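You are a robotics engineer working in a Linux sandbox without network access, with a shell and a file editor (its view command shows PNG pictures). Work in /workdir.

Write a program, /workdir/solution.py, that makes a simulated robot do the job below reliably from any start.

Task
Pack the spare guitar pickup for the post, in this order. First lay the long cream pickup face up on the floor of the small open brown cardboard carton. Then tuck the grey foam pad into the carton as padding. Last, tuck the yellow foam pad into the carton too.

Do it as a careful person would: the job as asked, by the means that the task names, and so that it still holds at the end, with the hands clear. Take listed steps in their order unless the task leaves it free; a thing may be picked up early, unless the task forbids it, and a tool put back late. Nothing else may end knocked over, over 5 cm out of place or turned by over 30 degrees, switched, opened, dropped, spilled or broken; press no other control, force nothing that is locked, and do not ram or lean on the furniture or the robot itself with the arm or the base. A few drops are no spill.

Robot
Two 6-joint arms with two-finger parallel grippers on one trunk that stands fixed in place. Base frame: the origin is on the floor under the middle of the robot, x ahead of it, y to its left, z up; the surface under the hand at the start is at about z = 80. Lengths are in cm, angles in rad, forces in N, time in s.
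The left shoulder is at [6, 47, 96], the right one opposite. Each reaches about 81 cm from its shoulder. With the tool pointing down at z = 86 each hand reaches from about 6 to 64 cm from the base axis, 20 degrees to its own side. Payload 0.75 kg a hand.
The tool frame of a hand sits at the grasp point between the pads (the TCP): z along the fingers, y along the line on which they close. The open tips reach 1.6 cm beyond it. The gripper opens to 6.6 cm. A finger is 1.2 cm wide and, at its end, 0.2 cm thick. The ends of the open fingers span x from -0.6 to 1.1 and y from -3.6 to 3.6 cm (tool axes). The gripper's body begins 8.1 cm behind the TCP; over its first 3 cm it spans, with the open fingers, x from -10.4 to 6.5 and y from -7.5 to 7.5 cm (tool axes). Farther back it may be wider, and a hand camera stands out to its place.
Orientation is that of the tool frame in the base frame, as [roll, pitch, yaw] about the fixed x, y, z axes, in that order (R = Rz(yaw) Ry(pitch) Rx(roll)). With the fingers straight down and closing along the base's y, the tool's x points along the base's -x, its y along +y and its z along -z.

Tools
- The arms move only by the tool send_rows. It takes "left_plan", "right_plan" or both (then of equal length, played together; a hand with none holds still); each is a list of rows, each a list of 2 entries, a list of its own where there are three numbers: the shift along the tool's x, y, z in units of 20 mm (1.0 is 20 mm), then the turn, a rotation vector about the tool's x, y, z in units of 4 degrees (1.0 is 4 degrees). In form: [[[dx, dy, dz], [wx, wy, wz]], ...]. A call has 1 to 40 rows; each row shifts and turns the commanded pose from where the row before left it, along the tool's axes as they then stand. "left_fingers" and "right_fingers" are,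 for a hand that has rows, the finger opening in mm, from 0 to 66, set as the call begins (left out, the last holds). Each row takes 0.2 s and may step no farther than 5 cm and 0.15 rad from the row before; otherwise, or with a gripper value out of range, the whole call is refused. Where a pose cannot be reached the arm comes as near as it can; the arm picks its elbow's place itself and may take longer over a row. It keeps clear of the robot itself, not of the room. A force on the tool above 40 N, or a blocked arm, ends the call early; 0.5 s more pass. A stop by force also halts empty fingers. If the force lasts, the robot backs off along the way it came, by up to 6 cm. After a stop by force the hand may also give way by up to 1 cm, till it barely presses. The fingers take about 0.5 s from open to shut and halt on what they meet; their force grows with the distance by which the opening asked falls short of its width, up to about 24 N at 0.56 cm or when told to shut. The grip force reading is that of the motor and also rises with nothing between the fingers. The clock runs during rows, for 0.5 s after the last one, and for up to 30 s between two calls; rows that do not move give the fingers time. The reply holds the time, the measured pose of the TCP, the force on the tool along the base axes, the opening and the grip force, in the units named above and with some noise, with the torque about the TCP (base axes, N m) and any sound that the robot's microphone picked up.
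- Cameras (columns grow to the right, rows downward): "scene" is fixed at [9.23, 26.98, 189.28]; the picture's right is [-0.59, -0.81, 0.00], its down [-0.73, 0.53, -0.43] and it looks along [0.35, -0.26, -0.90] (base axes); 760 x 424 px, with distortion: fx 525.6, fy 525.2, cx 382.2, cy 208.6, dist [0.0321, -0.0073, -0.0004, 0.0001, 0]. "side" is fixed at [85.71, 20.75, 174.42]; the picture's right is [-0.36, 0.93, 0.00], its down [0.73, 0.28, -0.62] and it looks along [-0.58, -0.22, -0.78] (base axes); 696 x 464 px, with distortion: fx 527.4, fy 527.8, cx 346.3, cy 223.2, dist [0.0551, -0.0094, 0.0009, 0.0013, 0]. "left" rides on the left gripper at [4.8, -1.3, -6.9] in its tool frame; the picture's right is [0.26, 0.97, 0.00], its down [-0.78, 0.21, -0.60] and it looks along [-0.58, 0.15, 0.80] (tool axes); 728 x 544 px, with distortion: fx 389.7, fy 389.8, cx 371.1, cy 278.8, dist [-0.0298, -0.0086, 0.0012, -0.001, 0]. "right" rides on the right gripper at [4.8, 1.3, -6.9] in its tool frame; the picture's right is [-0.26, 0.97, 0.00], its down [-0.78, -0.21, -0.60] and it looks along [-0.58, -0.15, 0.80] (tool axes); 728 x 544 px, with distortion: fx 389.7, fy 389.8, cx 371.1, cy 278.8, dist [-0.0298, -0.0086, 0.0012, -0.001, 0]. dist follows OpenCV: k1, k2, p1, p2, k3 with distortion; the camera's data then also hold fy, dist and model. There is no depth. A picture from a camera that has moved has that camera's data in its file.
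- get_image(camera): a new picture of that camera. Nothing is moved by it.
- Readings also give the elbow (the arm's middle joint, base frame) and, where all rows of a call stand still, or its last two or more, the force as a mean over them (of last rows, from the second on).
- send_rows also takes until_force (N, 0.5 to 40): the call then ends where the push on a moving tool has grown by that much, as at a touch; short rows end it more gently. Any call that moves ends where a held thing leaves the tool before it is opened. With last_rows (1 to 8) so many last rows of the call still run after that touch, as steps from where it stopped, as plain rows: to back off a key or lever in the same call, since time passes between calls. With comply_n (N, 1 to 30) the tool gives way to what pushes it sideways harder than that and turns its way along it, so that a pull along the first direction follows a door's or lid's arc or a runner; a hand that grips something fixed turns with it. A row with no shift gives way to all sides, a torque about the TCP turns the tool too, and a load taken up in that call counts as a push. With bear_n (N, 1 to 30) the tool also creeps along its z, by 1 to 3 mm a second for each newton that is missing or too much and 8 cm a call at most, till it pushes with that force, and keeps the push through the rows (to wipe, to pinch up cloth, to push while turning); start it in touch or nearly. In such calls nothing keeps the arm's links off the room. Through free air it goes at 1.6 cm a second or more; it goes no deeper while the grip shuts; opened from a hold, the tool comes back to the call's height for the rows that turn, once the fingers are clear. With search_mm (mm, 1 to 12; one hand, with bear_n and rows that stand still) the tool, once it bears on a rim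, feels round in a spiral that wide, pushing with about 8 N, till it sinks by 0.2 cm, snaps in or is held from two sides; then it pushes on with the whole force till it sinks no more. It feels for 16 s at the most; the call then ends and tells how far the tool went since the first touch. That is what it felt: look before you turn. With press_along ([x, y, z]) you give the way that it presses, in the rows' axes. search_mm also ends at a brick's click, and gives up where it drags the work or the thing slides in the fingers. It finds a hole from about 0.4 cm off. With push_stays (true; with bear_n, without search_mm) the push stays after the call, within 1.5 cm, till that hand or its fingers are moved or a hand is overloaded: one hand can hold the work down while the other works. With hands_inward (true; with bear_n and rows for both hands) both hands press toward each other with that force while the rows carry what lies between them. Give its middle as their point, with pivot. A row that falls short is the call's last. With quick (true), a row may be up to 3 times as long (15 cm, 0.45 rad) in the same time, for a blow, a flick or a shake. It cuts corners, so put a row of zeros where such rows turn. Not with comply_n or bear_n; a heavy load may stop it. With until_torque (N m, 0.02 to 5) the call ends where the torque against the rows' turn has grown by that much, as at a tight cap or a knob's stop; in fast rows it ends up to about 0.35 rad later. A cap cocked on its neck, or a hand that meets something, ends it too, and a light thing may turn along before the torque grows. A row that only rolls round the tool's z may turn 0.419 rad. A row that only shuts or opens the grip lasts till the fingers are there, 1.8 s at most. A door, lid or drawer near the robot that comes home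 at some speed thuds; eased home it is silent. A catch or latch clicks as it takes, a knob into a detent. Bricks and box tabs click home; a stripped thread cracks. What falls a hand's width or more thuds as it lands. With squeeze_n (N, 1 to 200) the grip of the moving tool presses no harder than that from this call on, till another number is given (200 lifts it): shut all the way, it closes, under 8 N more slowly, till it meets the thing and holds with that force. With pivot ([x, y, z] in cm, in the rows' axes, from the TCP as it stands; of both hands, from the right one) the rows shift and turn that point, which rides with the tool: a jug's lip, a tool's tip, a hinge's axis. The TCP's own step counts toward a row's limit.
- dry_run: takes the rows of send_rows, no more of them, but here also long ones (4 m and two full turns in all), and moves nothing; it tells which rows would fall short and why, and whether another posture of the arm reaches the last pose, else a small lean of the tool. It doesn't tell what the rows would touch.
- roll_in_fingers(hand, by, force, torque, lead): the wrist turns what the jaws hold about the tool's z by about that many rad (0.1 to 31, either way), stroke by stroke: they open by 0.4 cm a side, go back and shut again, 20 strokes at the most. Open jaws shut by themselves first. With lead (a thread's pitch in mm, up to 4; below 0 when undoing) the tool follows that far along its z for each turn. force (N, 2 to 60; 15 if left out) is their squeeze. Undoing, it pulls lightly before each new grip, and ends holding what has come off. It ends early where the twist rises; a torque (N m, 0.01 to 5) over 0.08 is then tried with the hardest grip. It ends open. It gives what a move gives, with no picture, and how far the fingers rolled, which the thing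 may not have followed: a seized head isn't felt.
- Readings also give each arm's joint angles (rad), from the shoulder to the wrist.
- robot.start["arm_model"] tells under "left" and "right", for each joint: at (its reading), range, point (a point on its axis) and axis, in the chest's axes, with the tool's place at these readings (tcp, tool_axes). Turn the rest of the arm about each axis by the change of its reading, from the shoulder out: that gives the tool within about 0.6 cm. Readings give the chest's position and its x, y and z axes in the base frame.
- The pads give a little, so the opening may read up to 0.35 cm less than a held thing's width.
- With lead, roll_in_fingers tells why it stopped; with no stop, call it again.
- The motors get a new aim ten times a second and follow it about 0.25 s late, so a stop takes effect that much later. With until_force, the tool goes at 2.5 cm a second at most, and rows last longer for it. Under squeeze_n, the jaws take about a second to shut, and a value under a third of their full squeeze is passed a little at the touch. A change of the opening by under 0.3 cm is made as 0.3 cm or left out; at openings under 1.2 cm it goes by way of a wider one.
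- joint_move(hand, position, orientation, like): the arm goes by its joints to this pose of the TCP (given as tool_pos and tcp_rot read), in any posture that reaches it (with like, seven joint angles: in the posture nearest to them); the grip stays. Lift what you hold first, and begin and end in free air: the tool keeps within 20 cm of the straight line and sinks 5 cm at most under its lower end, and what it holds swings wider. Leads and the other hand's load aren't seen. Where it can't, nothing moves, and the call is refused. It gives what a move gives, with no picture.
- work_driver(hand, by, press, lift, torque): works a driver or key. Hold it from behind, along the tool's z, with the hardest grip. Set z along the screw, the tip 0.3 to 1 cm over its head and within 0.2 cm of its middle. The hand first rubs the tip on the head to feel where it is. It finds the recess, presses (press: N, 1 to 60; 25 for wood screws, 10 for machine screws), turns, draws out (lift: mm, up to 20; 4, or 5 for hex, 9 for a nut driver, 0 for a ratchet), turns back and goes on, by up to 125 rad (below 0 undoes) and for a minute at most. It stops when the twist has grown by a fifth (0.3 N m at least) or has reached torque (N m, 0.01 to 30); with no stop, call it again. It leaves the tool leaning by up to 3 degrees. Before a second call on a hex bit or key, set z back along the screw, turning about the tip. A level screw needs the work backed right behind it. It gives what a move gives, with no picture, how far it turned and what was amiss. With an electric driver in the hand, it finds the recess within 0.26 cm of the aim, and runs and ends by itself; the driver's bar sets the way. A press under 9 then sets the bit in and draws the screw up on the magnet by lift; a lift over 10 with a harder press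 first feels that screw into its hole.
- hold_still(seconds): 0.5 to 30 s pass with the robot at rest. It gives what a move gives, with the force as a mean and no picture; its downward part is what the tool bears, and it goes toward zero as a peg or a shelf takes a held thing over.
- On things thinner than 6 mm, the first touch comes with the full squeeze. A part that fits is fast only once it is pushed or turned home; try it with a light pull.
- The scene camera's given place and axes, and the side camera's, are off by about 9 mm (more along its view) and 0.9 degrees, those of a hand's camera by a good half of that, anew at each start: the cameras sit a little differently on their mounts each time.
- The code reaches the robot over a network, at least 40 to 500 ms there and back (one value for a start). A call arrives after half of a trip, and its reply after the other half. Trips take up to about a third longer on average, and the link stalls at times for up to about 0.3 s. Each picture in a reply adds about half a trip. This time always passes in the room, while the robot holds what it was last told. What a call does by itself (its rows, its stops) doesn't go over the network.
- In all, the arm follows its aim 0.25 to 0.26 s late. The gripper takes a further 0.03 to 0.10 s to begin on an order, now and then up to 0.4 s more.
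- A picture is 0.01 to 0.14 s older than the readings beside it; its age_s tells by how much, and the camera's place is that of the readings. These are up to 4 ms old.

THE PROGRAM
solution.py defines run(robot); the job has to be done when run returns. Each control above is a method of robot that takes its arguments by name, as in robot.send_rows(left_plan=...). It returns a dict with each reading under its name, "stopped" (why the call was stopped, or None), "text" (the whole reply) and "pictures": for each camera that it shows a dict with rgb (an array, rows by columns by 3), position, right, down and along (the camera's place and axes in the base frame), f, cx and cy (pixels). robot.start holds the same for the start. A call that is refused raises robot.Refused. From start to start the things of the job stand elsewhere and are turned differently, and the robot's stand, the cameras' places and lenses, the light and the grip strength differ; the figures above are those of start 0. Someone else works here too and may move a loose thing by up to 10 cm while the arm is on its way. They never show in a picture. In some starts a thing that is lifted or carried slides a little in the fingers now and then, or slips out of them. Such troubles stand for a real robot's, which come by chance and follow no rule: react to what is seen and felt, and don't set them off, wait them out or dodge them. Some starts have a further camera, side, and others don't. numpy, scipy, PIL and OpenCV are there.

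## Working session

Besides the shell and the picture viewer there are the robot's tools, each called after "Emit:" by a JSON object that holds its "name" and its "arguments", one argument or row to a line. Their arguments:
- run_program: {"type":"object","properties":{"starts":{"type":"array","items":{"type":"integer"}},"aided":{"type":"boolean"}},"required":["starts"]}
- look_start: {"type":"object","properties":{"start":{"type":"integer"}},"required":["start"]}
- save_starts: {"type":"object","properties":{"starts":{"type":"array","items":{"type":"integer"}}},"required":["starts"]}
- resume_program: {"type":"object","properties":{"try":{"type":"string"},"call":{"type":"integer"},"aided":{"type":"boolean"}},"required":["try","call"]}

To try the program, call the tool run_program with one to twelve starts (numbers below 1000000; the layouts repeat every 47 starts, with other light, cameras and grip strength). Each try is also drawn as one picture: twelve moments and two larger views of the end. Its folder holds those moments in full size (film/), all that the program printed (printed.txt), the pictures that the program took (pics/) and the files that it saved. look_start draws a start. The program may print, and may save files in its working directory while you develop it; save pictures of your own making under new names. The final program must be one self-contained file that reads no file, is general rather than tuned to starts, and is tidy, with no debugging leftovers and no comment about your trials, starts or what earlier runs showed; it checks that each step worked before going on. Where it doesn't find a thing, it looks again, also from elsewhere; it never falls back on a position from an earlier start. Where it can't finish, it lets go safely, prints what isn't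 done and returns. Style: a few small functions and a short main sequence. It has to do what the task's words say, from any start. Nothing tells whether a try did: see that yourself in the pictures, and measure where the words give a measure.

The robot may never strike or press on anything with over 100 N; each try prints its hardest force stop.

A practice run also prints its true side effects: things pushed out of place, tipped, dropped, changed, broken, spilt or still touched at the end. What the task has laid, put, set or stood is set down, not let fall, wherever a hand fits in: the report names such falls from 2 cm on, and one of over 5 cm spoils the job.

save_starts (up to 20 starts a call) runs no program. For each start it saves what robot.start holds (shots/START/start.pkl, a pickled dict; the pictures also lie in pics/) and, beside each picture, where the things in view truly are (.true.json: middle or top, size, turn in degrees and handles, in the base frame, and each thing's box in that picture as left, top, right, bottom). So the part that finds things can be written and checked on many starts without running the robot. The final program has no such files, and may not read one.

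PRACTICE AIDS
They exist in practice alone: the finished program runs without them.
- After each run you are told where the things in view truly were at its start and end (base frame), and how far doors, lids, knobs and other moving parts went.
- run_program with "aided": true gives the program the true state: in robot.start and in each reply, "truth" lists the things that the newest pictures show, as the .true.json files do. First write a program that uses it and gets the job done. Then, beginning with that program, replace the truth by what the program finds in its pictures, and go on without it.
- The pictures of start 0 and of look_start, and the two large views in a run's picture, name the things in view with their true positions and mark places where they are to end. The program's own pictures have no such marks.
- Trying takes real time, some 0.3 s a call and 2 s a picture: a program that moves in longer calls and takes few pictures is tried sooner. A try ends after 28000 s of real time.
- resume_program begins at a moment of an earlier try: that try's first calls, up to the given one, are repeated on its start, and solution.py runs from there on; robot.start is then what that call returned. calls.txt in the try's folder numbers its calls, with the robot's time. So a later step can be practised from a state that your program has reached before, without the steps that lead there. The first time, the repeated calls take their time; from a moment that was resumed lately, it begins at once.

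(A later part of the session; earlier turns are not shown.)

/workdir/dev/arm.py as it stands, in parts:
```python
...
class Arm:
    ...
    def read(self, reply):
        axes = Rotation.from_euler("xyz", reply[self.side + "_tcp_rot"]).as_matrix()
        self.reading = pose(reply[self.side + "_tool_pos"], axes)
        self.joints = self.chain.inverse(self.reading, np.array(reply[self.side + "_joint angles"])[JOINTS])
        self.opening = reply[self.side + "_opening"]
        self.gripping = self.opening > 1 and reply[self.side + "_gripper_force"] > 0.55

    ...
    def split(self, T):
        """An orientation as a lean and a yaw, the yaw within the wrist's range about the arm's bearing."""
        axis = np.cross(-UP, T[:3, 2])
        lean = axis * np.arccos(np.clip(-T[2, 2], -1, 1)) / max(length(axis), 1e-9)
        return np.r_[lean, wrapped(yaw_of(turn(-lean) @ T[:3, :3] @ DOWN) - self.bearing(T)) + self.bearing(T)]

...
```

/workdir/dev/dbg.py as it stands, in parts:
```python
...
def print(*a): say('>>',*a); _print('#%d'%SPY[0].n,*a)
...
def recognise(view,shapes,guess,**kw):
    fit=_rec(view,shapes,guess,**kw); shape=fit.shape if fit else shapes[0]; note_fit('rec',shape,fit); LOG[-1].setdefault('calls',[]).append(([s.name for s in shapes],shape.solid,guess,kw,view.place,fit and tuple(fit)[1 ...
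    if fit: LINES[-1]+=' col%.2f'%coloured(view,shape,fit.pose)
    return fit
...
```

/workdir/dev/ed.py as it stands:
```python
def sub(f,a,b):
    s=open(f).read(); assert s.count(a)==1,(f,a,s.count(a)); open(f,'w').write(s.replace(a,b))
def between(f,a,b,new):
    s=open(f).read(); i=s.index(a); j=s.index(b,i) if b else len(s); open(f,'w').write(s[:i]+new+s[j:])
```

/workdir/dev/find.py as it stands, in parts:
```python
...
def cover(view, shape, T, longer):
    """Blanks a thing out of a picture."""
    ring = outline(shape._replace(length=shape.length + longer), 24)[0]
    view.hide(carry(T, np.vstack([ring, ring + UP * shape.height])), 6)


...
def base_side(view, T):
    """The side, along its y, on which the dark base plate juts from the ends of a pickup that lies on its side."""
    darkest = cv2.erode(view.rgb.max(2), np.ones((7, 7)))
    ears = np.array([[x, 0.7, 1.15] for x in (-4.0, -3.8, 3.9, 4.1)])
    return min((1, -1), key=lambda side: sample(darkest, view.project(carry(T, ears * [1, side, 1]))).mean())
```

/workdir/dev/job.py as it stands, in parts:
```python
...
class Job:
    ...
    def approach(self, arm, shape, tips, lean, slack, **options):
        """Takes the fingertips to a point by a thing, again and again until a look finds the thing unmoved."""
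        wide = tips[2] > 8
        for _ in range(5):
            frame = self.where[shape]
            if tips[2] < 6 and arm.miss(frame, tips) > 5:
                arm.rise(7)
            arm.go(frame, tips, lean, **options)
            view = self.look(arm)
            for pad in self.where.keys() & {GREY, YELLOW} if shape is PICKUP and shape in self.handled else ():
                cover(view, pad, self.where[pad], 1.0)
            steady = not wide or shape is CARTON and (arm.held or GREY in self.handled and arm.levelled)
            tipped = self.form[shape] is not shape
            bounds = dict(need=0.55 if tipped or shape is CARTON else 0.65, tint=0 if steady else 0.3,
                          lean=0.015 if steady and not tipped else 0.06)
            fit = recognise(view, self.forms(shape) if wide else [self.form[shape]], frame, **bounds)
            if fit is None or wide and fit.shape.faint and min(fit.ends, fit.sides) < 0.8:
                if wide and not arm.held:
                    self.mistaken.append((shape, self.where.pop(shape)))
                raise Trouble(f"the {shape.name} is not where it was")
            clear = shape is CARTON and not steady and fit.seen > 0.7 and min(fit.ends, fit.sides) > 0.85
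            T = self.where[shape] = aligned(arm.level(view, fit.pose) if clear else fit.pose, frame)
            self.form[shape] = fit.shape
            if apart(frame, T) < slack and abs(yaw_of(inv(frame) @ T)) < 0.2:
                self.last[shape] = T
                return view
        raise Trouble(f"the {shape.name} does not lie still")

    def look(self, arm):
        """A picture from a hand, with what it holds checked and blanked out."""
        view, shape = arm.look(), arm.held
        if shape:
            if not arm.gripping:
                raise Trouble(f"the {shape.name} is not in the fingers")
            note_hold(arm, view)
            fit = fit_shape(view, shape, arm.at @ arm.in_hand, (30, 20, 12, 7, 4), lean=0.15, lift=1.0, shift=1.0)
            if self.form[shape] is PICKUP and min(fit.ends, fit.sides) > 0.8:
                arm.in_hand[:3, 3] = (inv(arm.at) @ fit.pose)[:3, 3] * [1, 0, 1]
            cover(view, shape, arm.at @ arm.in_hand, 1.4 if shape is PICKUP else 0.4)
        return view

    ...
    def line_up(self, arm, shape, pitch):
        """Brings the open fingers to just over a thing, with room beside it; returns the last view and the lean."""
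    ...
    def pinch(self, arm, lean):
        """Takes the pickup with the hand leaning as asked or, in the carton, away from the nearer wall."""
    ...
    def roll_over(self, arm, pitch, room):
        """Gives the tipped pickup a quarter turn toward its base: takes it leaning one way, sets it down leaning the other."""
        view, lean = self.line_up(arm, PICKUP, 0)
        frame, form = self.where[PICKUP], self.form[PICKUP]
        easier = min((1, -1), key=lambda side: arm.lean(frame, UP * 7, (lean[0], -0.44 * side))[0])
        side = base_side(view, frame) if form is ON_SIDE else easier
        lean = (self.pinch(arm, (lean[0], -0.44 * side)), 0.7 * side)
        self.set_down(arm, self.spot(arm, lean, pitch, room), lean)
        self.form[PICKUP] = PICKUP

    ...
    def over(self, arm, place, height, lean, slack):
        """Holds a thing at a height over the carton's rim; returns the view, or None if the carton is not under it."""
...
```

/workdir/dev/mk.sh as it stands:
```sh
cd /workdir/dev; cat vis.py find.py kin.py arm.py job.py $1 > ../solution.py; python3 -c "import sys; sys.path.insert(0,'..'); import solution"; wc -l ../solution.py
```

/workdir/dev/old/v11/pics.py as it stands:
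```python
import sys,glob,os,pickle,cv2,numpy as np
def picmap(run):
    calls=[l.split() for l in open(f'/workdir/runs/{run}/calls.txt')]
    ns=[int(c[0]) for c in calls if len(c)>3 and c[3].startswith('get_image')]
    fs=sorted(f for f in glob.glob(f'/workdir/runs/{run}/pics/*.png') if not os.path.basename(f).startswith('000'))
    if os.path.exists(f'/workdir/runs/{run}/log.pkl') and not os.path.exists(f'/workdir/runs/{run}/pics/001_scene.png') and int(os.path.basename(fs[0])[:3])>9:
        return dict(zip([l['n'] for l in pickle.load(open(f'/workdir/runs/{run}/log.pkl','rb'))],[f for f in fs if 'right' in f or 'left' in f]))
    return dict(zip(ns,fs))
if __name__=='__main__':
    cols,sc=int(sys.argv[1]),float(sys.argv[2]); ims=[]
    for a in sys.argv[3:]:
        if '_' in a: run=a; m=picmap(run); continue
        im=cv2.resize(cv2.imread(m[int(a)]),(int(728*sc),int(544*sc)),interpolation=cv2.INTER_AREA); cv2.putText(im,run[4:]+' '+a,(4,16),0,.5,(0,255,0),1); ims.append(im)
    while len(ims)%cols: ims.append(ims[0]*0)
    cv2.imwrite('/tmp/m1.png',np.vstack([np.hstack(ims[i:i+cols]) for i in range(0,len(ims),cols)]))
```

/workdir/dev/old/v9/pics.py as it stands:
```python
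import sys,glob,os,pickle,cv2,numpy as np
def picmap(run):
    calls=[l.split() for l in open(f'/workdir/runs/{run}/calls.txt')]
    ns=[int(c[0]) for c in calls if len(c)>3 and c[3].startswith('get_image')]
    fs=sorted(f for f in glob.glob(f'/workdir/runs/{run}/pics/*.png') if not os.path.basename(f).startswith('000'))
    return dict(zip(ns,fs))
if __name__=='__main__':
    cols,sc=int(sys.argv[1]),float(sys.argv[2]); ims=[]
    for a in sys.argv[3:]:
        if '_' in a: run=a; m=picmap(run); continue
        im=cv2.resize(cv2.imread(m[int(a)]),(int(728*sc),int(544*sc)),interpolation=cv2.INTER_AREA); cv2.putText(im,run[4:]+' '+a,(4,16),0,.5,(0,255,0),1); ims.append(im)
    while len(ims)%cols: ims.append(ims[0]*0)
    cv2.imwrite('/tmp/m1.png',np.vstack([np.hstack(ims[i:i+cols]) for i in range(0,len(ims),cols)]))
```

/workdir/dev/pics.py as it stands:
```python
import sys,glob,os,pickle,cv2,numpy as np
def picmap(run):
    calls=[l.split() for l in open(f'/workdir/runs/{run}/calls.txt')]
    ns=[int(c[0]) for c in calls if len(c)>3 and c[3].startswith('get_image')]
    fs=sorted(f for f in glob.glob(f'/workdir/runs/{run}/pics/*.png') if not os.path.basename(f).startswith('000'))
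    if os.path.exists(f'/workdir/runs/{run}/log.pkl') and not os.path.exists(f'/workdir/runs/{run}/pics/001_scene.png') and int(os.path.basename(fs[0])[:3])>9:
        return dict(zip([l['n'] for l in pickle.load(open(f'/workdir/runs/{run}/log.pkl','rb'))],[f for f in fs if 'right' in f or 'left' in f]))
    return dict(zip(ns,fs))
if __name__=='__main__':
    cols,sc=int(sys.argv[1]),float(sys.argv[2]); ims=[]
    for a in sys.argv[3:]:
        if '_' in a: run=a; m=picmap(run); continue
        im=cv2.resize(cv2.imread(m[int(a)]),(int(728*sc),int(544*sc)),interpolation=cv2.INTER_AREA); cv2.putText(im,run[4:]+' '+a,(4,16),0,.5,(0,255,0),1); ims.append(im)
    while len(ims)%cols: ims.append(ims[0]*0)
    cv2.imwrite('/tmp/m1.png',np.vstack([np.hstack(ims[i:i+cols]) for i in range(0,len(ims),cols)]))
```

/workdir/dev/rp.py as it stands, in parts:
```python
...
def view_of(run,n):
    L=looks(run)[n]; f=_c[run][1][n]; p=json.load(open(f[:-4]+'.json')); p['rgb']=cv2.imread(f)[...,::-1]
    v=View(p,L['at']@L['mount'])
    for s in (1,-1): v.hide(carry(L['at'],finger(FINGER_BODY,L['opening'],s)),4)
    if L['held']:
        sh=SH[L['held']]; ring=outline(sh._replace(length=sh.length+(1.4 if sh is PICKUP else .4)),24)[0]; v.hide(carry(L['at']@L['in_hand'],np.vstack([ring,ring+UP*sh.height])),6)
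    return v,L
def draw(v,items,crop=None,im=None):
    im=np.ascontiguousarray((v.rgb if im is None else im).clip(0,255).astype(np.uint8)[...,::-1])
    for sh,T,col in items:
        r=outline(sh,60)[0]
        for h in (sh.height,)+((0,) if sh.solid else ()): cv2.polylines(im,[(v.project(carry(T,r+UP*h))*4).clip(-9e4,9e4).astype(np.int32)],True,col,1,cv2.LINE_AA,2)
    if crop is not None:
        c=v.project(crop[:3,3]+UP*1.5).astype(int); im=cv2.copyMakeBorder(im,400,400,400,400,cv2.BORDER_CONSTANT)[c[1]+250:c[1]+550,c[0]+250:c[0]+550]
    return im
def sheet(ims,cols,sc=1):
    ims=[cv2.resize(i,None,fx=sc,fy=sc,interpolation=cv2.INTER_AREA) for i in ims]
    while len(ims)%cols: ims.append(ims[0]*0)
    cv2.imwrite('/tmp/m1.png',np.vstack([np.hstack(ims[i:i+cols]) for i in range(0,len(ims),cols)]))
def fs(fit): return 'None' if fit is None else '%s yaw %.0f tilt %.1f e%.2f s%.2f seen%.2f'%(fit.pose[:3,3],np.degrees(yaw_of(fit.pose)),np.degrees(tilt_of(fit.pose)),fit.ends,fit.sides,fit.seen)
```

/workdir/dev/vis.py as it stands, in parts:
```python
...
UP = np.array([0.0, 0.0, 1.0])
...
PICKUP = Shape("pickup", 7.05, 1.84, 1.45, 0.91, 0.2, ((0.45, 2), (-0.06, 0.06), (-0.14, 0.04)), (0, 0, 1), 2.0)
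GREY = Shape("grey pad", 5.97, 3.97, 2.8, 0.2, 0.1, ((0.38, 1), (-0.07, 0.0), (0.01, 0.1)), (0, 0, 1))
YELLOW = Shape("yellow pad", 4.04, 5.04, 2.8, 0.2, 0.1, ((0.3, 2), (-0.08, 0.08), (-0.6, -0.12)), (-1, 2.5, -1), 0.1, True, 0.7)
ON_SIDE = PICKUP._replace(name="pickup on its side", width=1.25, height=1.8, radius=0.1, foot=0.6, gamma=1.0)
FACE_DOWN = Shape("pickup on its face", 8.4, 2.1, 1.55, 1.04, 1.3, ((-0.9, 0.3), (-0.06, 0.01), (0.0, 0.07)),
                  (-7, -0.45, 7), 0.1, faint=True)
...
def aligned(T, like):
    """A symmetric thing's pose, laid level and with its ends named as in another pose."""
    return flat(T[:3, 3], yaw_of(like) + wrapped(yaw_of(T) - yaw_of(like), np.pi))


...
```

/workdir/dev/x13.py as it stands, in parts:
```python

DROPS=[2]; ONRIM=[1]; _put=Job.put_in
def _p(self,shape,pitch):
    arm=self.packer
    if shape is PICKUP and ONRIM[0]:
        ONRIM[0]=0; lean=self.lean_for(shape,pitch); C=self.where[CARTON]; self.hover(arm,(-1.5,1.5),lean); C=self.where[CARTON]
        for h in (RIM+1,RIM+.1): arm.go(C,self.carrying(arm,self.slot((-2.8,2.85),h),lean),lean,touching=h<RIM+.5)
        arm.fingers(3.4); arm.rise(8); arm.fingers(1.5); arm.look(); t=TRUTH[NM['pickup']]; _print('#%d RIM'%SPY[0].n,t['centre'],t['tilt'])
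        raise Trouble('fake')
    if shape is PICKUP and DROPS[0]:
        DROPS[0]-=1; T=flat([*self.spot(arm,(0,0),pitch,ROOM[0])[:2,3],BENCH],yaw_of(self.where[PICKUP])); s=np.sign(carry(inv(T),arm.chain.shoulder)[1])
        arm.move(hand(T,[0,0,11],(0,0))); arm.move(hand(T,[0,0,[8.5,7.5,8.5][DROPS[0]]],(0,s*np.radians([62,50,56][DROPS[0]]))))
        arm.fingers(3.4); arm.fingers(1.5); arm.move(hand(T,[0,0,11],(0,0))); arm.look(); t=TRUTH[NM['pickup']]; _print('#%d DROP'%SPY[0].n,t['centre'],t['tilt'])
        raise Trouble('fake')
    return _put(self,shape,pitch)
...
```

View /tmp/m1.png

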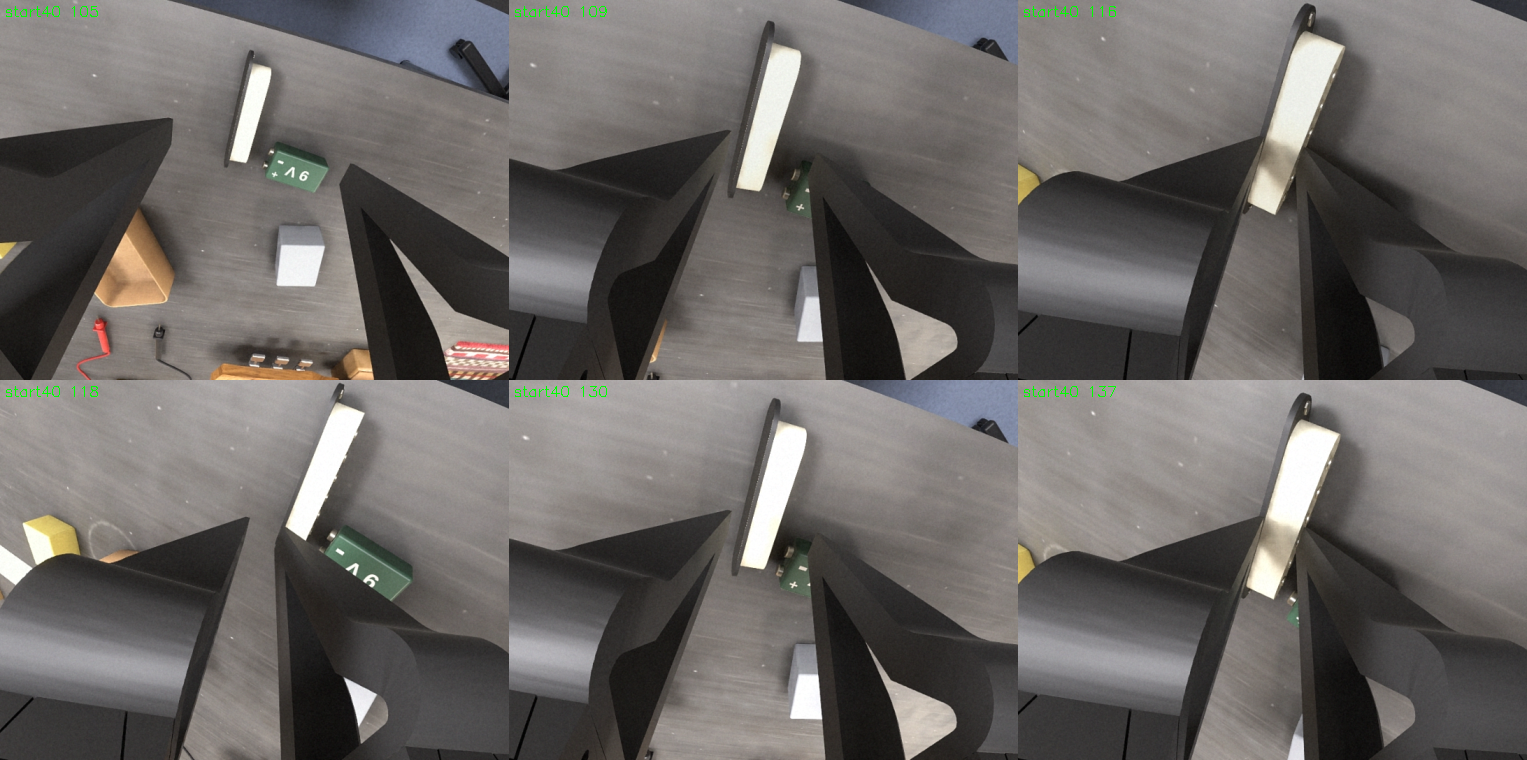

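```bash
cd /workdir/dev; python3 - <<'E'
from ed import *
sub('job.py','''        """Gives the tipped pickup a quarter turn toward its base: takes it leaning one way, sets it down leaning the other."""
        view, lean = self.line_up(arm, PICKUP, 0)
        frame, form = self.where[PICKUP], self.form[PICKUP]
        easier = min((1, -1), key=lambda side: arm.lean(frame, UP * 7, (lean[0], -0.44 * side))[0])
        side = base_side(view, frame) if form is ON_SIDE else easier
        lean = (self.pinch(arm, (lean[0], -0.44 * side)), 0.7 * side)
''','''        """Gives the tipped pickup a quarter turn toward its base, by setting it down with the hand leaning far over."""
        view, lean = self.line_up(arm, PICKUP, 0)
        frame = self.where[PICKUP]
        if self.form[PICKUP] is ON_SIDE:
            side, roll = base_side(view, frame), 0.0
        else:
            side, roll = min((1, -1), key=lambda side: arm.lean(frame, UP * 7, (lean[0], -0.44 * side))[0]), -0.44
        lean = (self.pinch(arm, (lean[0], roll * side)), 0.7 * side)
''')
s=open('x13.py').read().replace("DROPS=[2]; ONRIM=[1]","DROPS=[3]; ONRIM=[0]").replace("[8.5,7.5,8.5][DROPS[0]]","[8.5,8.5,8.0][DROPS[0]]").replace("[62,50,56]","[62,60,64]")
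open('x14.py','w').write(s)
E
grep -l "ROLL" ../runs/*/printed.txt | xargs grep -h "ROLL" | awk '{print $3,($6<20?"up":($6<130?"side":"face"))}' | sort | uniq -c; sh mk.sh "dbg.py x14.py"
```

```text
     16 face side
     30 side up
1283 ../solution.py
```

Emit:
{"name": "run_program", "arguments": {
  "starts": [40,22,9,31],
  "aided": true
}}

```text
start 40: the program ran to its end; ended at 663 s after 329 calls; force stops 0; side effects: spare pickup tipped; spare pickup was dropped, not set down; picture: runs/056_start40/film.png
truly, at the start (base frame, cm): cream spare pickup middle [35.5, 0.2, 80.7], turned 81.0 degrees; screw box top [45.1, 14.1, 80.4], turned 24.0 degrees; grey foam cleaning pad middle [41.1, 31.2, 81.4]; open screw carton middle [45.1, 14.1, 81.8], turned 24.0 degrees; yellow foam wax applicator middle [44.9, 0.9, 81.4]; nine volt battery middle [31.5, 27.1, 80.8], turned -90.0 degrees; white index card middle [58.0, -14.0, 80.0], turned -90.0 degrees; second tuning peg middle [59.8, 35.1, 83.3], turned to 0.0 degrees (shut 0.0, open 360.0); third tuning peg middle [59.8, 31.7, 83.3], turned to 0.0 degrees (shut 0.0, open 360.0); first tuning peg middle [59.8, 38.5, 83.3], turned to 0.0 degrees (shut 0.0, open 360.0); second string post middle [62.9, 35.1, 85.7], turned to 0.0 degrees (shut 0.0, open 360.0); red test probe middle [64.5, 10.0, 80.6], turned -90.0 degrees; third string post middle [62.9, 31.7, 85.7], turned to 0.0 degrees (shut 0.0, open 360.0); first string post middle [62.9, 38.5, 85.7], turned to 0.0 degrees (shut 0.0, open 360.0); fifth string post middle [67.1, 35.1, 85.7], turned to -0.0 degrees (shut 0.0, open 360.0); black test probe middle [64.5, 18.0, 80.6], turned -90.0 degrees
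truly, at the end (base frame, cm): cream spare pickup middle [37.6, 31.7, 81.0], turned 84.0 degrees; screw box top [45.1, 14.1, 80.4], turned 24.0 degrees; grey foam cleaning pad middle [42.5, 32.1, 81.4]; open screw carton middle [45.1, 14.1, 81.8], turned 24.0 degrees; yellow foam wax applicator middle [44.9, 0.9, 81.4]; nine volt battery middle [31.5, 27.1, 80.8], turned -90.0 degrees; rubber stamp middle [55.0, -46.0, 83.9], turned -90.0 degrees; ink pad lid middle [53.5, -56.5, 81.4], turned to -0.0 degrees (shut 0.0, open 115.0); black ink pad middle [53.7, -56.5, 80.6], turned -90.0 degrees; first tuning peg middle [59.8, 38.5, 83.3], turned to 0.0 degrees (shut 0.0, open 360.0); second tuning peg middle [59.8, 35.1, 83.3], turned to 0.0 degrees (shut 0.0, open 360.0); first string post middle [62.9, 38.5, 85.7], turned to 0.0 degrees (shut 0.0, open 360.0); third tuning peg middle [59.8, 31.7, 83.3], turned to 0.0 degrees (shut 0.0, open 360.0); second string post middle [62.9, 35.1, 85.7], turned to 0.0 degrees (shut 0.0, open 360.0)
truly, parts that move: second tuning peg turns from 0 (shut) to 360 (open) degrees: 0 at the start, 0 to 0 on the way, 0 at the end; third tuning peg turns from 0 (shut) to 360 (open) degrees: 0 at the start, 0 to 0 on the way, 0 at the end; first tuning peg turns from 0 (shut) to 360 (open) degrees: 0 at the start, 0 to 0 on the way, 0 at the end; second string post turns from 0 (shut) to 360 (open) degrees: 0 at the start, 0 to 0 on the way, 0 at the end; third string post turns from 0 (shut) to 360 (open) degrees: 0 at the start, 0 to 0 on the way, 0 at the end; first string post turns from 0 (shut) to 360 (open) degrees: 0 at the start, 0 to 0 on the way, 0 at the end; fifth string post turns from 0 (shut) to 360 (open) degrees: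 -0 at the start, -0 to -0 on the way, -0 at the end; sixth string post turns from 0 (shut) to 360 (open) degrees: -0 at the start, -0 to -0 on the way, -0 at the end
#31 DROP [37.1, 11.1, 80.7] 180
#31 Trying again: fake
#67 Trying again: the left arm stopped: stopped in row 11 (left hand): the held thing left the tool; the commanded pose is now the measured one
#75 Trying again: the pickup is not where it was
#88 Trying again: the pickup is not where it was
#115 Trying again: the pickup is nowhere to be seen
#141 Trying again: the pickup is nowhere to be seen
#167 Trying again: the pickup is nowhere to be seen
#179 Trying again: the pickup is not where it was
#198 Trying again: the pickup is not where it was
#225 Trying again: the pickup is nowhere to be seen
#251 Trying again: the pickup is nowhere to be seen
#277 Trying again: the pickup is nowhere to be seen
#303 Trying again: the pickup is nowhere to be seen
#329 Trying again: the pickup is nowhere to be seen
#329 Not done, still to go into the carton: pickup, grey pad, yellow pad
end t663 left TRUTH carton [45.1 14.1] 24 z81.8

start 22: the program ran to its end; ended at 331 s after 228 calls; force stops 0; side effects: none; picture: runs/056_start22/film.png
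truly, at the start (base frame, cm): cream spare pickup middle [32.8, 11.7, 80.7], turned -26.0 degrees; screw box top [46.4, 6.1, 80.4], turned -18.0 degrees; grey foam cleaning pad middle [34.6, 32.0, 81.4]; open screw carton middle [46.4, 6.1, 81.8], turned -18.0 degrees; yellow foam wax applicator middle [48.5, -5.7, 81.4]; nine volt battery middle [31.5, 23.3, 80.8], turned -90.0 degrees; white index card middle [58.0, -19.0, 80.0], turned -90.0 degrees; third tuning peg middle [59.8, 26.7, 83.3], turned to 0.0 degrees (shut 0.0, open 360.0); red test probe middle [64.5, 5.0, 80.6], turned -90.0 degrees; second tuning peg middle [59.8, 30.1, 83.3], turned to 0.0 degrees (shut 0.0, open 360.0); third string post middle [62.9, 26.7, 85.7], turned to 0.0 degrees (shut 0.0, open 360.0)
truly, at the end (base frame, cm): cream spare pickup middle [45.9, 8.7, 81.1], turned 161.0 degrees; screw box top [46.1, 6.2, 80.4], turned -19.0 degrees; grey foam cleaning pad middle [34.6, 32.0, 81.4]; open screw carton middle [46.1, 6.2, 81.8], turned -19.0 degrees; yellow foam wax applicator middle [48.5, -5.7, 81.4]; nine volt battery middle [31.5, 23.3, 80.8], turned -90.0 degrees; rubber stamp middle [55.0, -51.0, 83.9], turned -90.0 degrees; ink pad lid middle [53.5, -61.5, 81.4], turned to -0.0 degrees (shut 0.0, open 115.0); black ink pad middle [53.7, -61.5, 80.6], turned -90.0 degrees; first tuning peg middle [59.8, 33.5, 83.3], turned to 0.0 degrees (shut 0.0, open 360.0); second tuning peg middle [59.8, 30.1, 83.3], turned to 0.0 degrees (shut 0.0, open 360.0)
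truly, parts that move: third tuning peg turns from 0 (shut) to 360 (open) degrees: 0 at the start, 0 to 0 on the way, 0 at the end; second tuning peg turns from 0 (shut) to 360 (open) degrees: 0 at the start, 0 to 0 on the way, 0 at the end; third string post turns from 0 (shut) to 360 (open) degrees: 0 at the start, 0 to 0 on the way, 0 at the end; first tuning peg turns from 0 (shut) to 360 (open) degrees: 0 at the start, 0 to 0 on the way, 0 at the end; first string post turns from 0 (shut) to 360 (open) degrees: 0 at the start, 0 to 0 on the way, 0 at the end; ink pad lid turns from 0 (shut) to 115 (open) degrees: -0 at the start, -0 to -0 on the way, -0 at the end; second string post turns from 0 (shut) to 360 (open) degrees: 0 at the start, 0 to 0 on the way, 0 at the end; sixth string post turns from 0 (shut) to 360 (open) degrees: -0 at the start, -0 to -0 on the way, -0 at the end
#27 DROP [31.5, 3.2, 80.7] 180
#27 Trying again: fake
#60 ROLL face 180 -> 97 [35.0, 14.6, 81.0]
#88 ROLL side 97 -> 0 [42.8, 21.1, 80.7]
#106 DROP [43.4, 19.2, 81.0] 97
#106 Trying again: fake
#139 ROLL side 97 -> 0 [44.0, 28.8, 80.7]
#157 DROP [46.2, 25.6, 81.0] 96
#157 Trying again: fake
#190 ROLL side 96 -> 0 [47.2, 38.3, 80.7]
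end t331 left TRUTH carton [46.1  6.2] -19 z81.8 | pick [-1.   2.3] z81.1 yaw-0 top81.9 0

start 9: the program ran to its end; ended at 319 s after 204 calls; force stops 0; side effects: none; picture: runs/056_start9/film.png
truly, at the start (base frame, cm): cream spare pickup middle [25.5, 0.4, 80.7], turned 128.0 degrees; screw box top [45.8, -0.3, 80.4], turned 2.0 degrees; grey foam cleaning pad middle [45.1, 24.0, 81.4]; open screw carton middle [45.8, -0.3, 81.8], turned 2.0 degrees; yellow foam wax applicator middle [33.2, -10.2, 81.4]; nine volt battery middle [31.5, 16.0, 80.8], turned -90.0 degrees; third tuning peg middle [59.8, 21.7, 83.3], turned to 0.0 degrees (shut 0.0, open 360.0); second tuning peg middle [59.8, 25.1, 83.3], turned to 0.0 degrees (shut 0.0, open 360.0); third string post middle [62.9, 21.7, 85.7], turned to 0.0 degrees (shut 0.0, open 360.0); first tuning peg middle [59.8, 28.5, 83.3], turned to 0.0 degrees (shut 0.0, open 360.0); second string post middle [62.9, 25.1, 85.7], turned to 0.0 degrees (shut 0.0, open 360.0); first string post middle [62.9, 28.5, 85.7], turned to 0.0 degrees (shut 0.0, open 360.0); sixth string post middle [67.1, 21.7, 85.7], turned to -0.0 degrees (shut 0.0, open 360.0); black test probe middle [64.5, 8.0, 80.6], turned -90.0 degrees; fifth string post middle [67.1, 25.1, 85.7], turned to -0.0 degrees (shut 0.0, open 360.0); fourth string post middle [67.1, 28.5, 85.7], turned to -0.0 degrees (shut 0.0, open 360.0)
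truly, at the end (base frame, cm): cream spare pickup middle [47.4, -10.3, 81.1], turned -1.0 degrees; screw box top [48.5, -8.1, 80.4], turned -1.0 degrees; grey foam cleaning pad middle [45.1, 24.0, 81.4]; open screw carton middle [48.5, -8.1, 81.8], turned -1.0 degrees; yellow foam wax applicator middle [33.2, -10.2, 81.4]; rubber stamp middle [55.0, -56.0, 83.9], turned -90.0 degrees; ink pad lid middle [53.5, -66.5, 81.4], turned to -0.0 degrees (shut 0.0, open 115.0); black ink pad middle [53.7, -66.5, 80.6], turned -90.0 degrees; nine volt battery middle [31.5, 16.0, 80.8], turned -90.0 degrees; maple finish sample middle [62.0, -38.0, 80.6], turned -86.0 degrees
truly, parts that move: third tuning peg turns from 0 (shut) to 360 (open) degrees: 0 at the start, 0 to 0 on the way, 0 at the end; second tuning peg turns from 0 (shut) to 360 (open) degrees: 0 at the start, 0 to 0 on the way, 0 at the end; third string post turns from 0 (shut) to 360 (open) degrees: 0 at the start, 0 to 0 on the way, 0 at the end; first tuning peg turns from 0 (shut) to 360 (open) degrees: 0 at the start, 0 to 0 on the way, 0 at the end; second string post turns from 0 (shut) to 360 (open) degrees: 0 at the start, 0 to 0 on the way, 0 at the end; first string post turns from 0 (shut) to 360 (open) degrees: 0 at the start, 0 to 0 on the way, 0 at the end; sixth string post turns from 0 (shut) to 360 (open) degrees: -0 at the start, -0 to -0 on the way, -0 at the end; fifth string post turns from 0 (shut) to 360 (open) degrees: -0 at the start, -0 to -0 on the way, -0 at the end
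#28 DROP [23.9, 4.5, 81.0] 96
#28 Trying again: fake
#41 Trying again: the pickup is not where it was
#79 ROLL side 96 -> 96 [39.6, -1.1, 81.0]
#109 ROLL side 96 -> 0 [40.2, -22.1, 80.7]
#129 DROP [37.2, -14.4, 80.7] 0
#129 Trying again: fake
#134 Trying again: the pickup is not where it was
#161 DROP [38.1, -11.7, 80.7] 0
#161 Trying again: fake
end t319 right TRUTH carton [48.5 -8.1] -1 z81.8 | pick [-1.06  2.22] z81.1 yaw0 top81.9 0

start 31: the program ran to its end; ended at 181 s after 120 calls; force stops 0; side effects: none; picture: runs/056_start31/film.png
truly, at the start (base frame, cm): cream spare pickup middle [40.9, 5.1, 80.7], turned -17.0 degrees; screw box top [53.2, 12.2, 80.4], turned -28.0 degrees; grey foam cleaning pad middle [47.3, 35.9, 81.4]; open screw carton middle [53.2, 12.2, 81.8], turned -28.0 degrees; yellow foam wax applicator middle [45.3, -4.5, 81.4]; nine volt battery middle [36.5, 21.1, 80.8], turned -90.0 degrees; white index card middle [63.0, -19.0, 80.0], turned -90.0 degrees; red test probe middle [69.5, 5.0, 80.6], turned -90.0 degrees
truly, at the end (base frame, cm): cream spare pickup middle [53.2, 14.7, 81.1], turned -27.0 degrees; screw box top [53.0, 12.3, 80.4], turned -27.0 degrees; grey foam cleaning pad middle [47.3, 35.9, 81.4]; open screw carton middle [53.0, 12.3, 81.8], turned -27.0 degrees; yellow foam wax applicator middle [45.3, -4.5, 81.4]; nine volt battery middle [36.5, 21.1, 80.8], turned -90.0 degrees; rubber stamp middle [60.0, -51.0, 83.9], turned -90.0 degrees; ink pad lid middle [58.5, -61.5, 81.4], turned to -0.0 degrees (shut 0.0, open 115.0); black ink pad middle [58.7, -61.5, 80.6], turned -90.0 degrees
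truly, parts that move: ink pad lid turns from 0 (shut) to 115 (open) degrees: -0 at the start, -0 to -0 on the way, -0 at the end; third tuning peg turns from 0 (shut) to 360 (open) degrees: 0 at the start, 0 to 0 on the way, 0 at the end; third string post turns from 0 (shut) to 360 (open) degrees: 0 at the start, 0 to 0 on the way, 0 at the end; second tuning peg turns from 0 (shut) to 360 (open) degrees: 0 at the start, 0 to 0 on the way, 0 at the end; second string post turns from 0 (shut) to 360 (open) degrees: 0 at the start, 0 to 0 on the way, 0 at the end; first tuning peg turns from 0 (shut) to 360 (open) degrees: 0 at the start, 0 to 0 on the way, 0 at the end; sixth string post turns from 0 (shut) to 360 (open) degrees: -0 at the start, -0 to -0 on the way, -0 at the end; first string post turns from 0 (shut) to 360 (open) degrees: 0 at the start, 0 to 0 on the way, 0 at the end
#31 DROP [42.2, 19.6, 80.7] 0
#31 Trying again: fake
#50 Trying again: the left arm stopped: it cannot go any further
#52 Trying again: the left arm stopped: it cannot go any further
#75 Trying again: the left arm stopped: stopped in row 7 (left hand): the held thing left the tool; the commanded pose is now the measured one
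end t181 left TRUTH carton [53.  12.3] -27 z81.8 | pick [-0.91  2.23] z81.1 yaw-0 top81.9 0
```

```bash
cd /workdir/runs/056_start40; awk -F'[# ]' '$2>=56 && $2<=115' log.txt | grep -v "== survey\|lying\|carton \[" | cut -c1-200 | head -60; awk -F'[# ]' '$2>=168 && $2<=200' log.txt | grep  "where\|fit rec pick" | cut -c1-200; cd ../../dev; python3 - <<'E'
from pics import picmap
print([(k,v.split('_')[-1][:-4]) for k,v in picmap('056_start40').items() if 66<=k<=115])
E
```

```text
#56 t96    l to [36.7  12.06 84.53] err [-0.02  0.07 -0.2 ] rot 0.4 tilt 0 F [ 2. -3.  5.] o 3.39 0.0
#57 t96    fit rec pickup on its face [36.71 12.   80.05] yaw -86 tilt 2.1 e1.00 s0.94 seen1.00 col0.89
#57 t96 == pinch left 
#58 t98    l to [36.71 12.   83.9 ] err [-0.    0.07  0.04] rot 0.2 tilt 26 F [  9. -15.  -4.] o 3.39 0.0
#59 t100    l to [36.71 12.   83.1 ] err [-0.05  0.1  -0.03] rot 0.3 tilt 26 F [ 2. -4.  6.] o 3.39 0.0
#60 t101    l to [36.71 12.   82.1 ] err [ 0.01  0.11 -0.07] rot 0.3 tilt 26 F [-6. 11.  3.] o 3.39 0.1
#61 t103    l to [36.71 12.   80.3 ] err [ 0.12 -0.12  0.46] rot 0.3 tilt 26 F [-2.  1. 12.] o 3.39 0.0
#64 t106    hold pickup [-0.42 -0.08  0.61] [-2.  0.  8.] e0.18 s0.20 col0.00 in_hand [0.34 0.   2.4 ] true [-0.36 -0.95  1.03] 178
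#65 t109    l to [36.86 11.86 86.  ] err [-0.09  0.03  0.12] rot 0.4 tilt 27 F [ -1.   2. -10.] o 1.99 12.3
#66 t109    hold pickup [-0.56 -0.32  0.4 ] [-0. -0. -1.] e0.05 s0.29 col0.00 in_hand [0.34 0.   2.4 ] true [-0.29 -0.87  1.3 ] 168
#66 t109 == spot left   
#66 t109    spot [31.  41.5] -12.407418527400745
#66 t109 == set_down left  
#67 t114 TEXT stopped in row 11 (left hand): the held thing left the tool; the commanded pose is now the measured one []
#67 t114    l to [31.11 42.   86.11] err [ 2.46 -9.9   0.17] rot 30.7 tilt 40 F [ 2. -2.  1.] o 1.4 0.0
#67 t114 >> Trying again: the left arm stopped: stopped in row 11 (left hand): the held thing left the tool; the commanded pose is now the measured one
#67 t114 == recover
#68 t116    l to [33.57 32.1  88.  ] err [ 0.16 -0.12  0.55] rot 1.1 tilt 28 F [ 1.  0. -8.] o 1.4 0.0
#69 t119    l to [43.16 13.65 91.01] err [-0.05 -0.04 -0.11] rot 0.6 tilt 0 F [-17.  16.  -4.] o 6.61 0.0
#70 t119    fit rec pickup None
#70 t119 == fetch pickup
#71 t124    l to [ 24.  50. 100.] err [-0.12 -0.32  0.18] rot 0.8 tilt 0 F [11. -0.  4.] o 6.61 0.0
#74 t128    l to [31.65 34.   91.  ] err [-0.22 -0.03  0.04] rot 0.3 tilt 0 F [-11.   7.  -0.] o 6.61 0.0
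#75 t128    fit rec pickup None
#75 t128 >> Trying again: the pickup is not where it was
#75 t128 == recover
#76 t131    l to [31.42 33.98 91.04] err [ 0.11 -0.05  0.06] rot 0.3 tilt 0 F [-8.  5.  1.] o 6.61 0.1
#77 t134    l to [43.16 13.64 91.03] err [-0.01  0.12 -0.04] rot 0.9 tilt 0 F [-17.  17.  -4.] o 6.61 0.0
#78 t134    fit rec pickup None
#78 t134 == fetch pickup
#78 t134 == search 
#79 t139    l to [ 24.  50. 100.] err [-0.25 -0.37 -0.06] rot 0.8 tilt 0 F [10. -0.  4.] o 6.61 0.0
#82 t142    l to [ 27.54  35.88 100.  ] err [-0.23 -0.22 -0.19] rot 0.3 tilt 0 F [-9.  6. -5.] o 6.61 0.0
#84 t144    l to [ 24.  50. 100.] err [ 0.03 -0.2   0.03] rot 0.6 tilt 0 F [12.  1.  4.] o 6.61 0.0
#84 t144    where {'yellow pad': array([45.75,  1.  ]), 'grey pad': array([40.25, 31.5 ]), 'carton': array([45.53, 14.6 ]), 'pickup': array([44.5 , 31.25])}
#87 t150    l to [42.09 30.6  91.  ] err [-0.08 -0.04  0.02] rot 0.4 tilt 0 F [-14.   7.  -4.] o 6.61 0.0
#88 t150    fit rec pickup None
#88 t150 >> Trying again: the pickup is not where it was
#88 t150 == recover
#89 t153    l to [42.   30.56 91.02] err [ 0.04 -0.05  0.03] rot 0.1 tilt 0 F [-8.  5. -1.] o 6.61 0.0
#90 t156    l to [43.22 13.64 90.99] err [ 0.    0.05 -0.22] rot 0.9 tilt 0 F [-16.  16.  -4.] o 6.61 0.0
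#91 t156    fit rec pickup None
#91 t156 == fetch pickup
#91 t156 == search 
#92 t161    l to [ 24.  50. 100.] err [-0.09 -0.31  0.13] rot 0.8 tilt 0 F [11. -1.  3.] o 6.61 0.0
#95 t164    l to [ 27.54  35.88 100.  ] err [-0.26 -0.24  0.16] rot 0.7 tilt 0 F [-9.  5. -5.] o 6.61 0.0
#97 t166    l to [ 24.  50. 100.] err [ 0.13 -0.23  0.05] rot 0.6 tilt 0 F [11.  0.  4.] o 6.61 0.1
#98 t171    l to [ 34.52  24.35 100.  ] err [-0.28 -0.1  -0.02] rot 0.4 tilt 0 F [-11.  10.  -6.] o 6.61 0.2
#100 t174    l to [ 24.  50. 100.] err [-0.07 -0.4   0.23] rot 0.7 tilt 0 F [12. -0.  3.] o 6.61 0.0
#101 t177    r to [ 34.52 -24.35 100.  ] err [-0.12 -0.09 -0.67] rot 0.7 tilt 0 F [-11. -10.  -5.] o 6.61 0.2
#103 t181    r to [ 24. -50. 100.] err [ 0.12  0.08 -0.08] rot 0.3 tilt 0 F [12.  1.  2.] o 6.61 0.1
#104 t184    l to [ 33.14  41.41 100.  ] err [-0.33 -0.16  0.03] rot 0.9 tilt 0 F [-11.   3.  -5.] o 6.61 0.0
#106 t186    l to [ 24.  50. 100.] err [-0.1  -0.29  0.22] rot 0.6 tilt 0 F [12. -0.  4.] o 6.61 0.1
#107 t188    r to [ 33.14 -41.41 100.  ] err [-0.23  0.02 -0.51] rot 0.6 tilt 0 F [-11.  -4.  -4.] o 6.61 0.1
#109 t191    r to [ 24. -50. 100.] err [-0.02 -0.05 -0.03] rot 0.2 tilt 0 F [12. -0.  3.] o 6.61 0.0
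#110 t196    l to [ 35.66   9.49 100.  ] err [-0.32  0.04 -0.18] rot 0.4 tilt 0 F [-14.  19.  -9.] o 6.61 0.1
#112 t200    l to [ 24.  50. 100.] err [ 0.04 -0.31 -0.07] rot 0.7 tilt 0 F [10. -1.  4.] o 6.61 0.2
#113 t204    r to [ 35.66  -9.49 100.  ] err [-0.05 -0.05 -0.59] rot 1.0 tilt 0 F [-13. -16.  -8.] o 6.61 0.0
#115 t208    r to [ 24. -50. 100.] err [-0.17  0.13 -0.23] rot 0.3 tilt 0 F [11.  0.  3.] o 6.61 0.1
#115 t208 >> Trying again: the pickup is nowhere to be seen
#169 t326    fit rec pickup None
#175 t337    where {'yellow pad': array([45.75,  1.  ]), 'grey pad': array([40.25, 31.5 ]), 'carton': array([45.47, 14.58]), 'pickup': array([38.5, 32. ])}
#179 t343    fit rec pickup None
#179 t343 >> Trying again: the pickup is not where it was
#182 t351    fit rec pickup None
#194 t375    where {'yellow pad': array([45.75,  1.  ]), 'grey pad': array([40.25, 31.5 ]), 'carton': array([45.56, 14.65]), 'pickup': array([44.25, 32.25])}
#198 t381    fit rec pickup None
#198 t381 >> Trying again: the pickup is not where it was
[(66, 'left'), (70, 'left'), (72, 'scene'), (73, 'side'), (75, 'left'), (78, 'left'), (80, 'scene'), (81, 'side'), (83, 'left'), (85, 'scene'), (86, 'side'), (88, 'left'), (91, 'left'), (93, 'scene'), (94, 'side'), (96, 'left'), (99, 'left'), (102, 'right'), (105, 'left'), (108, 'right'), (111, 'left'), (114, 'right')]
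```

```bash
cd /workdir/dev; python3 pics.py 3 0.7 056_start40 75 83 88 179 93 94
```

```text
(no output)
```

View /tmp/m1.png

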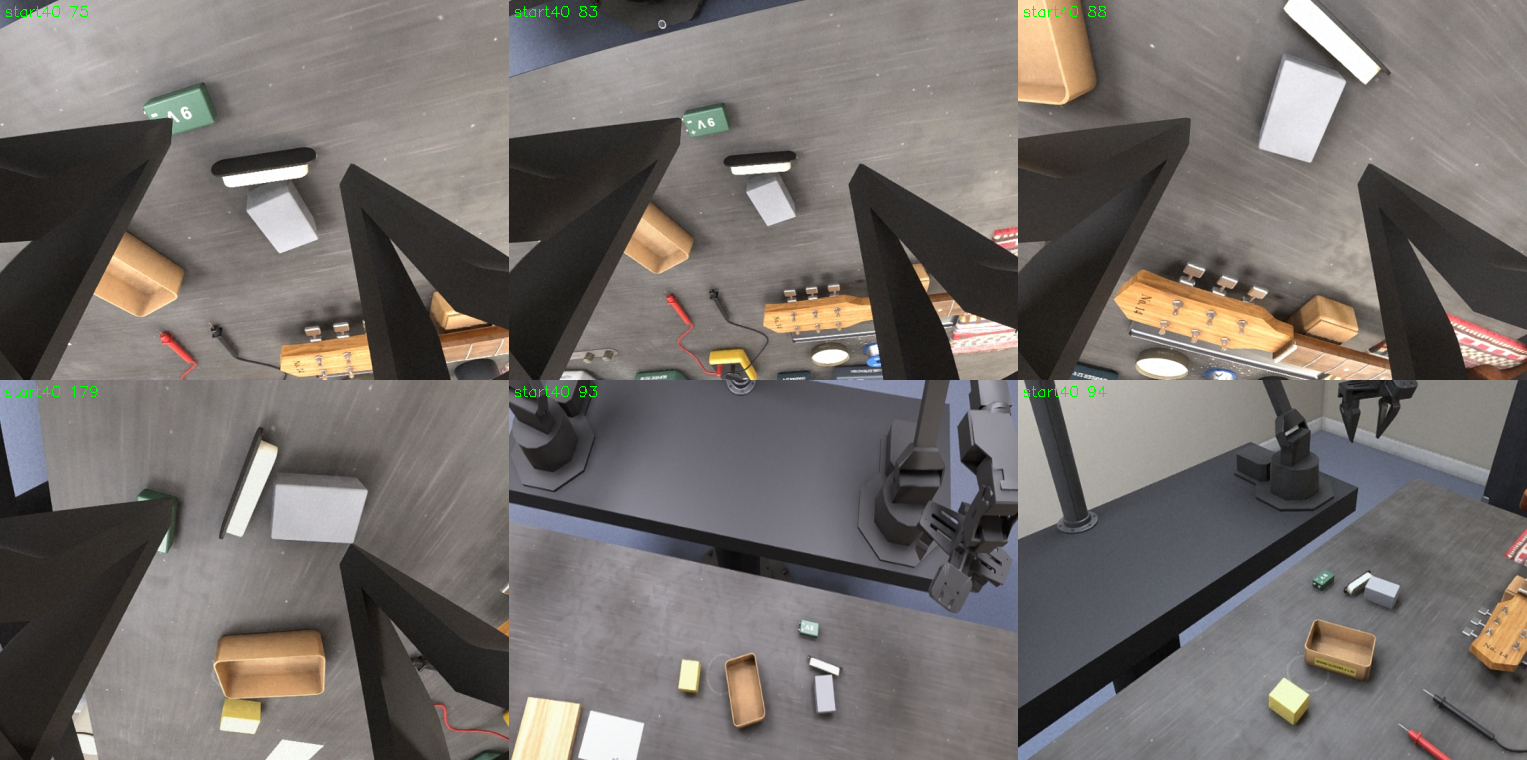

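```bash
cd /workdir/dev; cat > t41.py <<'E'
from rp import *
import time
run='056_start40'
ims=[]
for n in (75,88,179,198):
    for mode in ('old','none','fit'):
        v,L=view_of(run,n); names,solid,guess,kw,place,res=L['calls'][-1]; v.place=place; items=[]; t=time.time()
        for pad in (GREY,YELLOW):
            T=L['where'][pad.name]
            if mode=='old': cover(v,pad,T,1.0)
            if mode=='fit':
                f=recognise(v,[pad],T)
                cover(v,pad,f.pose if f else T,0.3); print('    ',pad.name,fs(f))
        f=recognise(v,[PICKUP,ON_SIDE,FACE_DOWN],guess,**kw)
        print(n,mode,f and f.shape.name,fs(f),'%.1fs'%(time.time()-t))
        ims.append(draw(v,[(f.shape,f.pose,(0,255,0))] if f else [],im=v.rgb*(1-.6*v.hidden[...,None])))
sheet(ims,3,.5)
E
python3 t41.py
```

```text
75 old None None 1.3s
75 none pickup on its side [38.54 31.98 79.2 ] yaw -97 tilt 3.6 e0.94 s0.98 seen1.00 1.1s
     grey pad [42.75 32.41 80.1 ] yaw 12 tilt 0.8 e1.00 s1.00 seen1.00
     yellow pad None
75 fit pickup on its side [38.53 31.98 79.19] yaw -97 tilt 4.1 e0.94 s0.98 seen0.68 1.8s
88 old None None 1.4s
88 none pickup on its side [37.97 31.57 80.73] yaw 83 tilt 0.6 e0.90 s0.97 seen0.84 1.0s
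     grey pad [42.81 32.44 79.99] yaw 12 tilt 1.2 e1.00 s1.00 seen1.00
     yellow pad None
88 fit pickup on its side [37.97 31.57 80.73] yaw 83 tilt 0.6 e0.90 s0.97 seen0.84 1.7s
179 old None None 1.4s
179 none pickup on its side [38.15 32.39 79.98] yaw -97 tilt 3.4 e1.00 s0.99 seen1.00 0.6s
     grey pad [42.76 32.52 80.14] yaw 12 tilt 0.6 e1.00 s1.00 seen0.97
     yellow pad [44.51  0.99 80.09] yaw 94 tilt 1.9 e1.00 s1.00 seen1.00
179 fit pickup on its side [38.13 32.4  80.01] yaw -97 tilt 3.4 e1.00 s0.99 seen0.93 1.1s
198 old None None 1.3s
198 none pickup on its side [37.99 31.77 80.59] yaw 83 tilt 0.6 e0.75 s0.98 seen0.88 1.4s
     grey pad [42.77 32.54 80.08] yaw 13 tilt 0.6 e1.00 s1.00 seen1.00
     yellow pad None
198 fit pickup on its side [37.99 31.77 80.59] yaw 83 tilt 0.6 e0.75 s0.98 seen0.88 2.1s
```

```bash
cd /workdir/dev; python3 - <<'E'
from ed import *
sub('job.py','''            for pad in self.where.keys() & {GREY, YELLOW} if shape is PICKUP and shape in self.handled else ():
                cover(view, pad, self.where[pad], 1.0)
''','''            if shape is PICKUP and shape in self.handled:
                self.cover_pads(view)
''')
sub('job.py','''    def look(self, arm):
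''','''    def cover_pads(self, view):
        """Blanks the loose pads out of a picture, since a pad's edge can pass for a fallen pickup."""
        for pad in self.where.keys() & {GREY, YELLOW}:
            fit = recognise(view, [pad], self.where[pad], need=0.8, radius=12)
            if fit:
                self.where[pad] = aligned(fit.pose, self.where[pad])
            cover(view, pad, self.where[pad], 0.3)

    def look(self, arm):
''')
E
sh mk.sh "dbg.py x14.py"
```

```text
1291 ../solution.py
```

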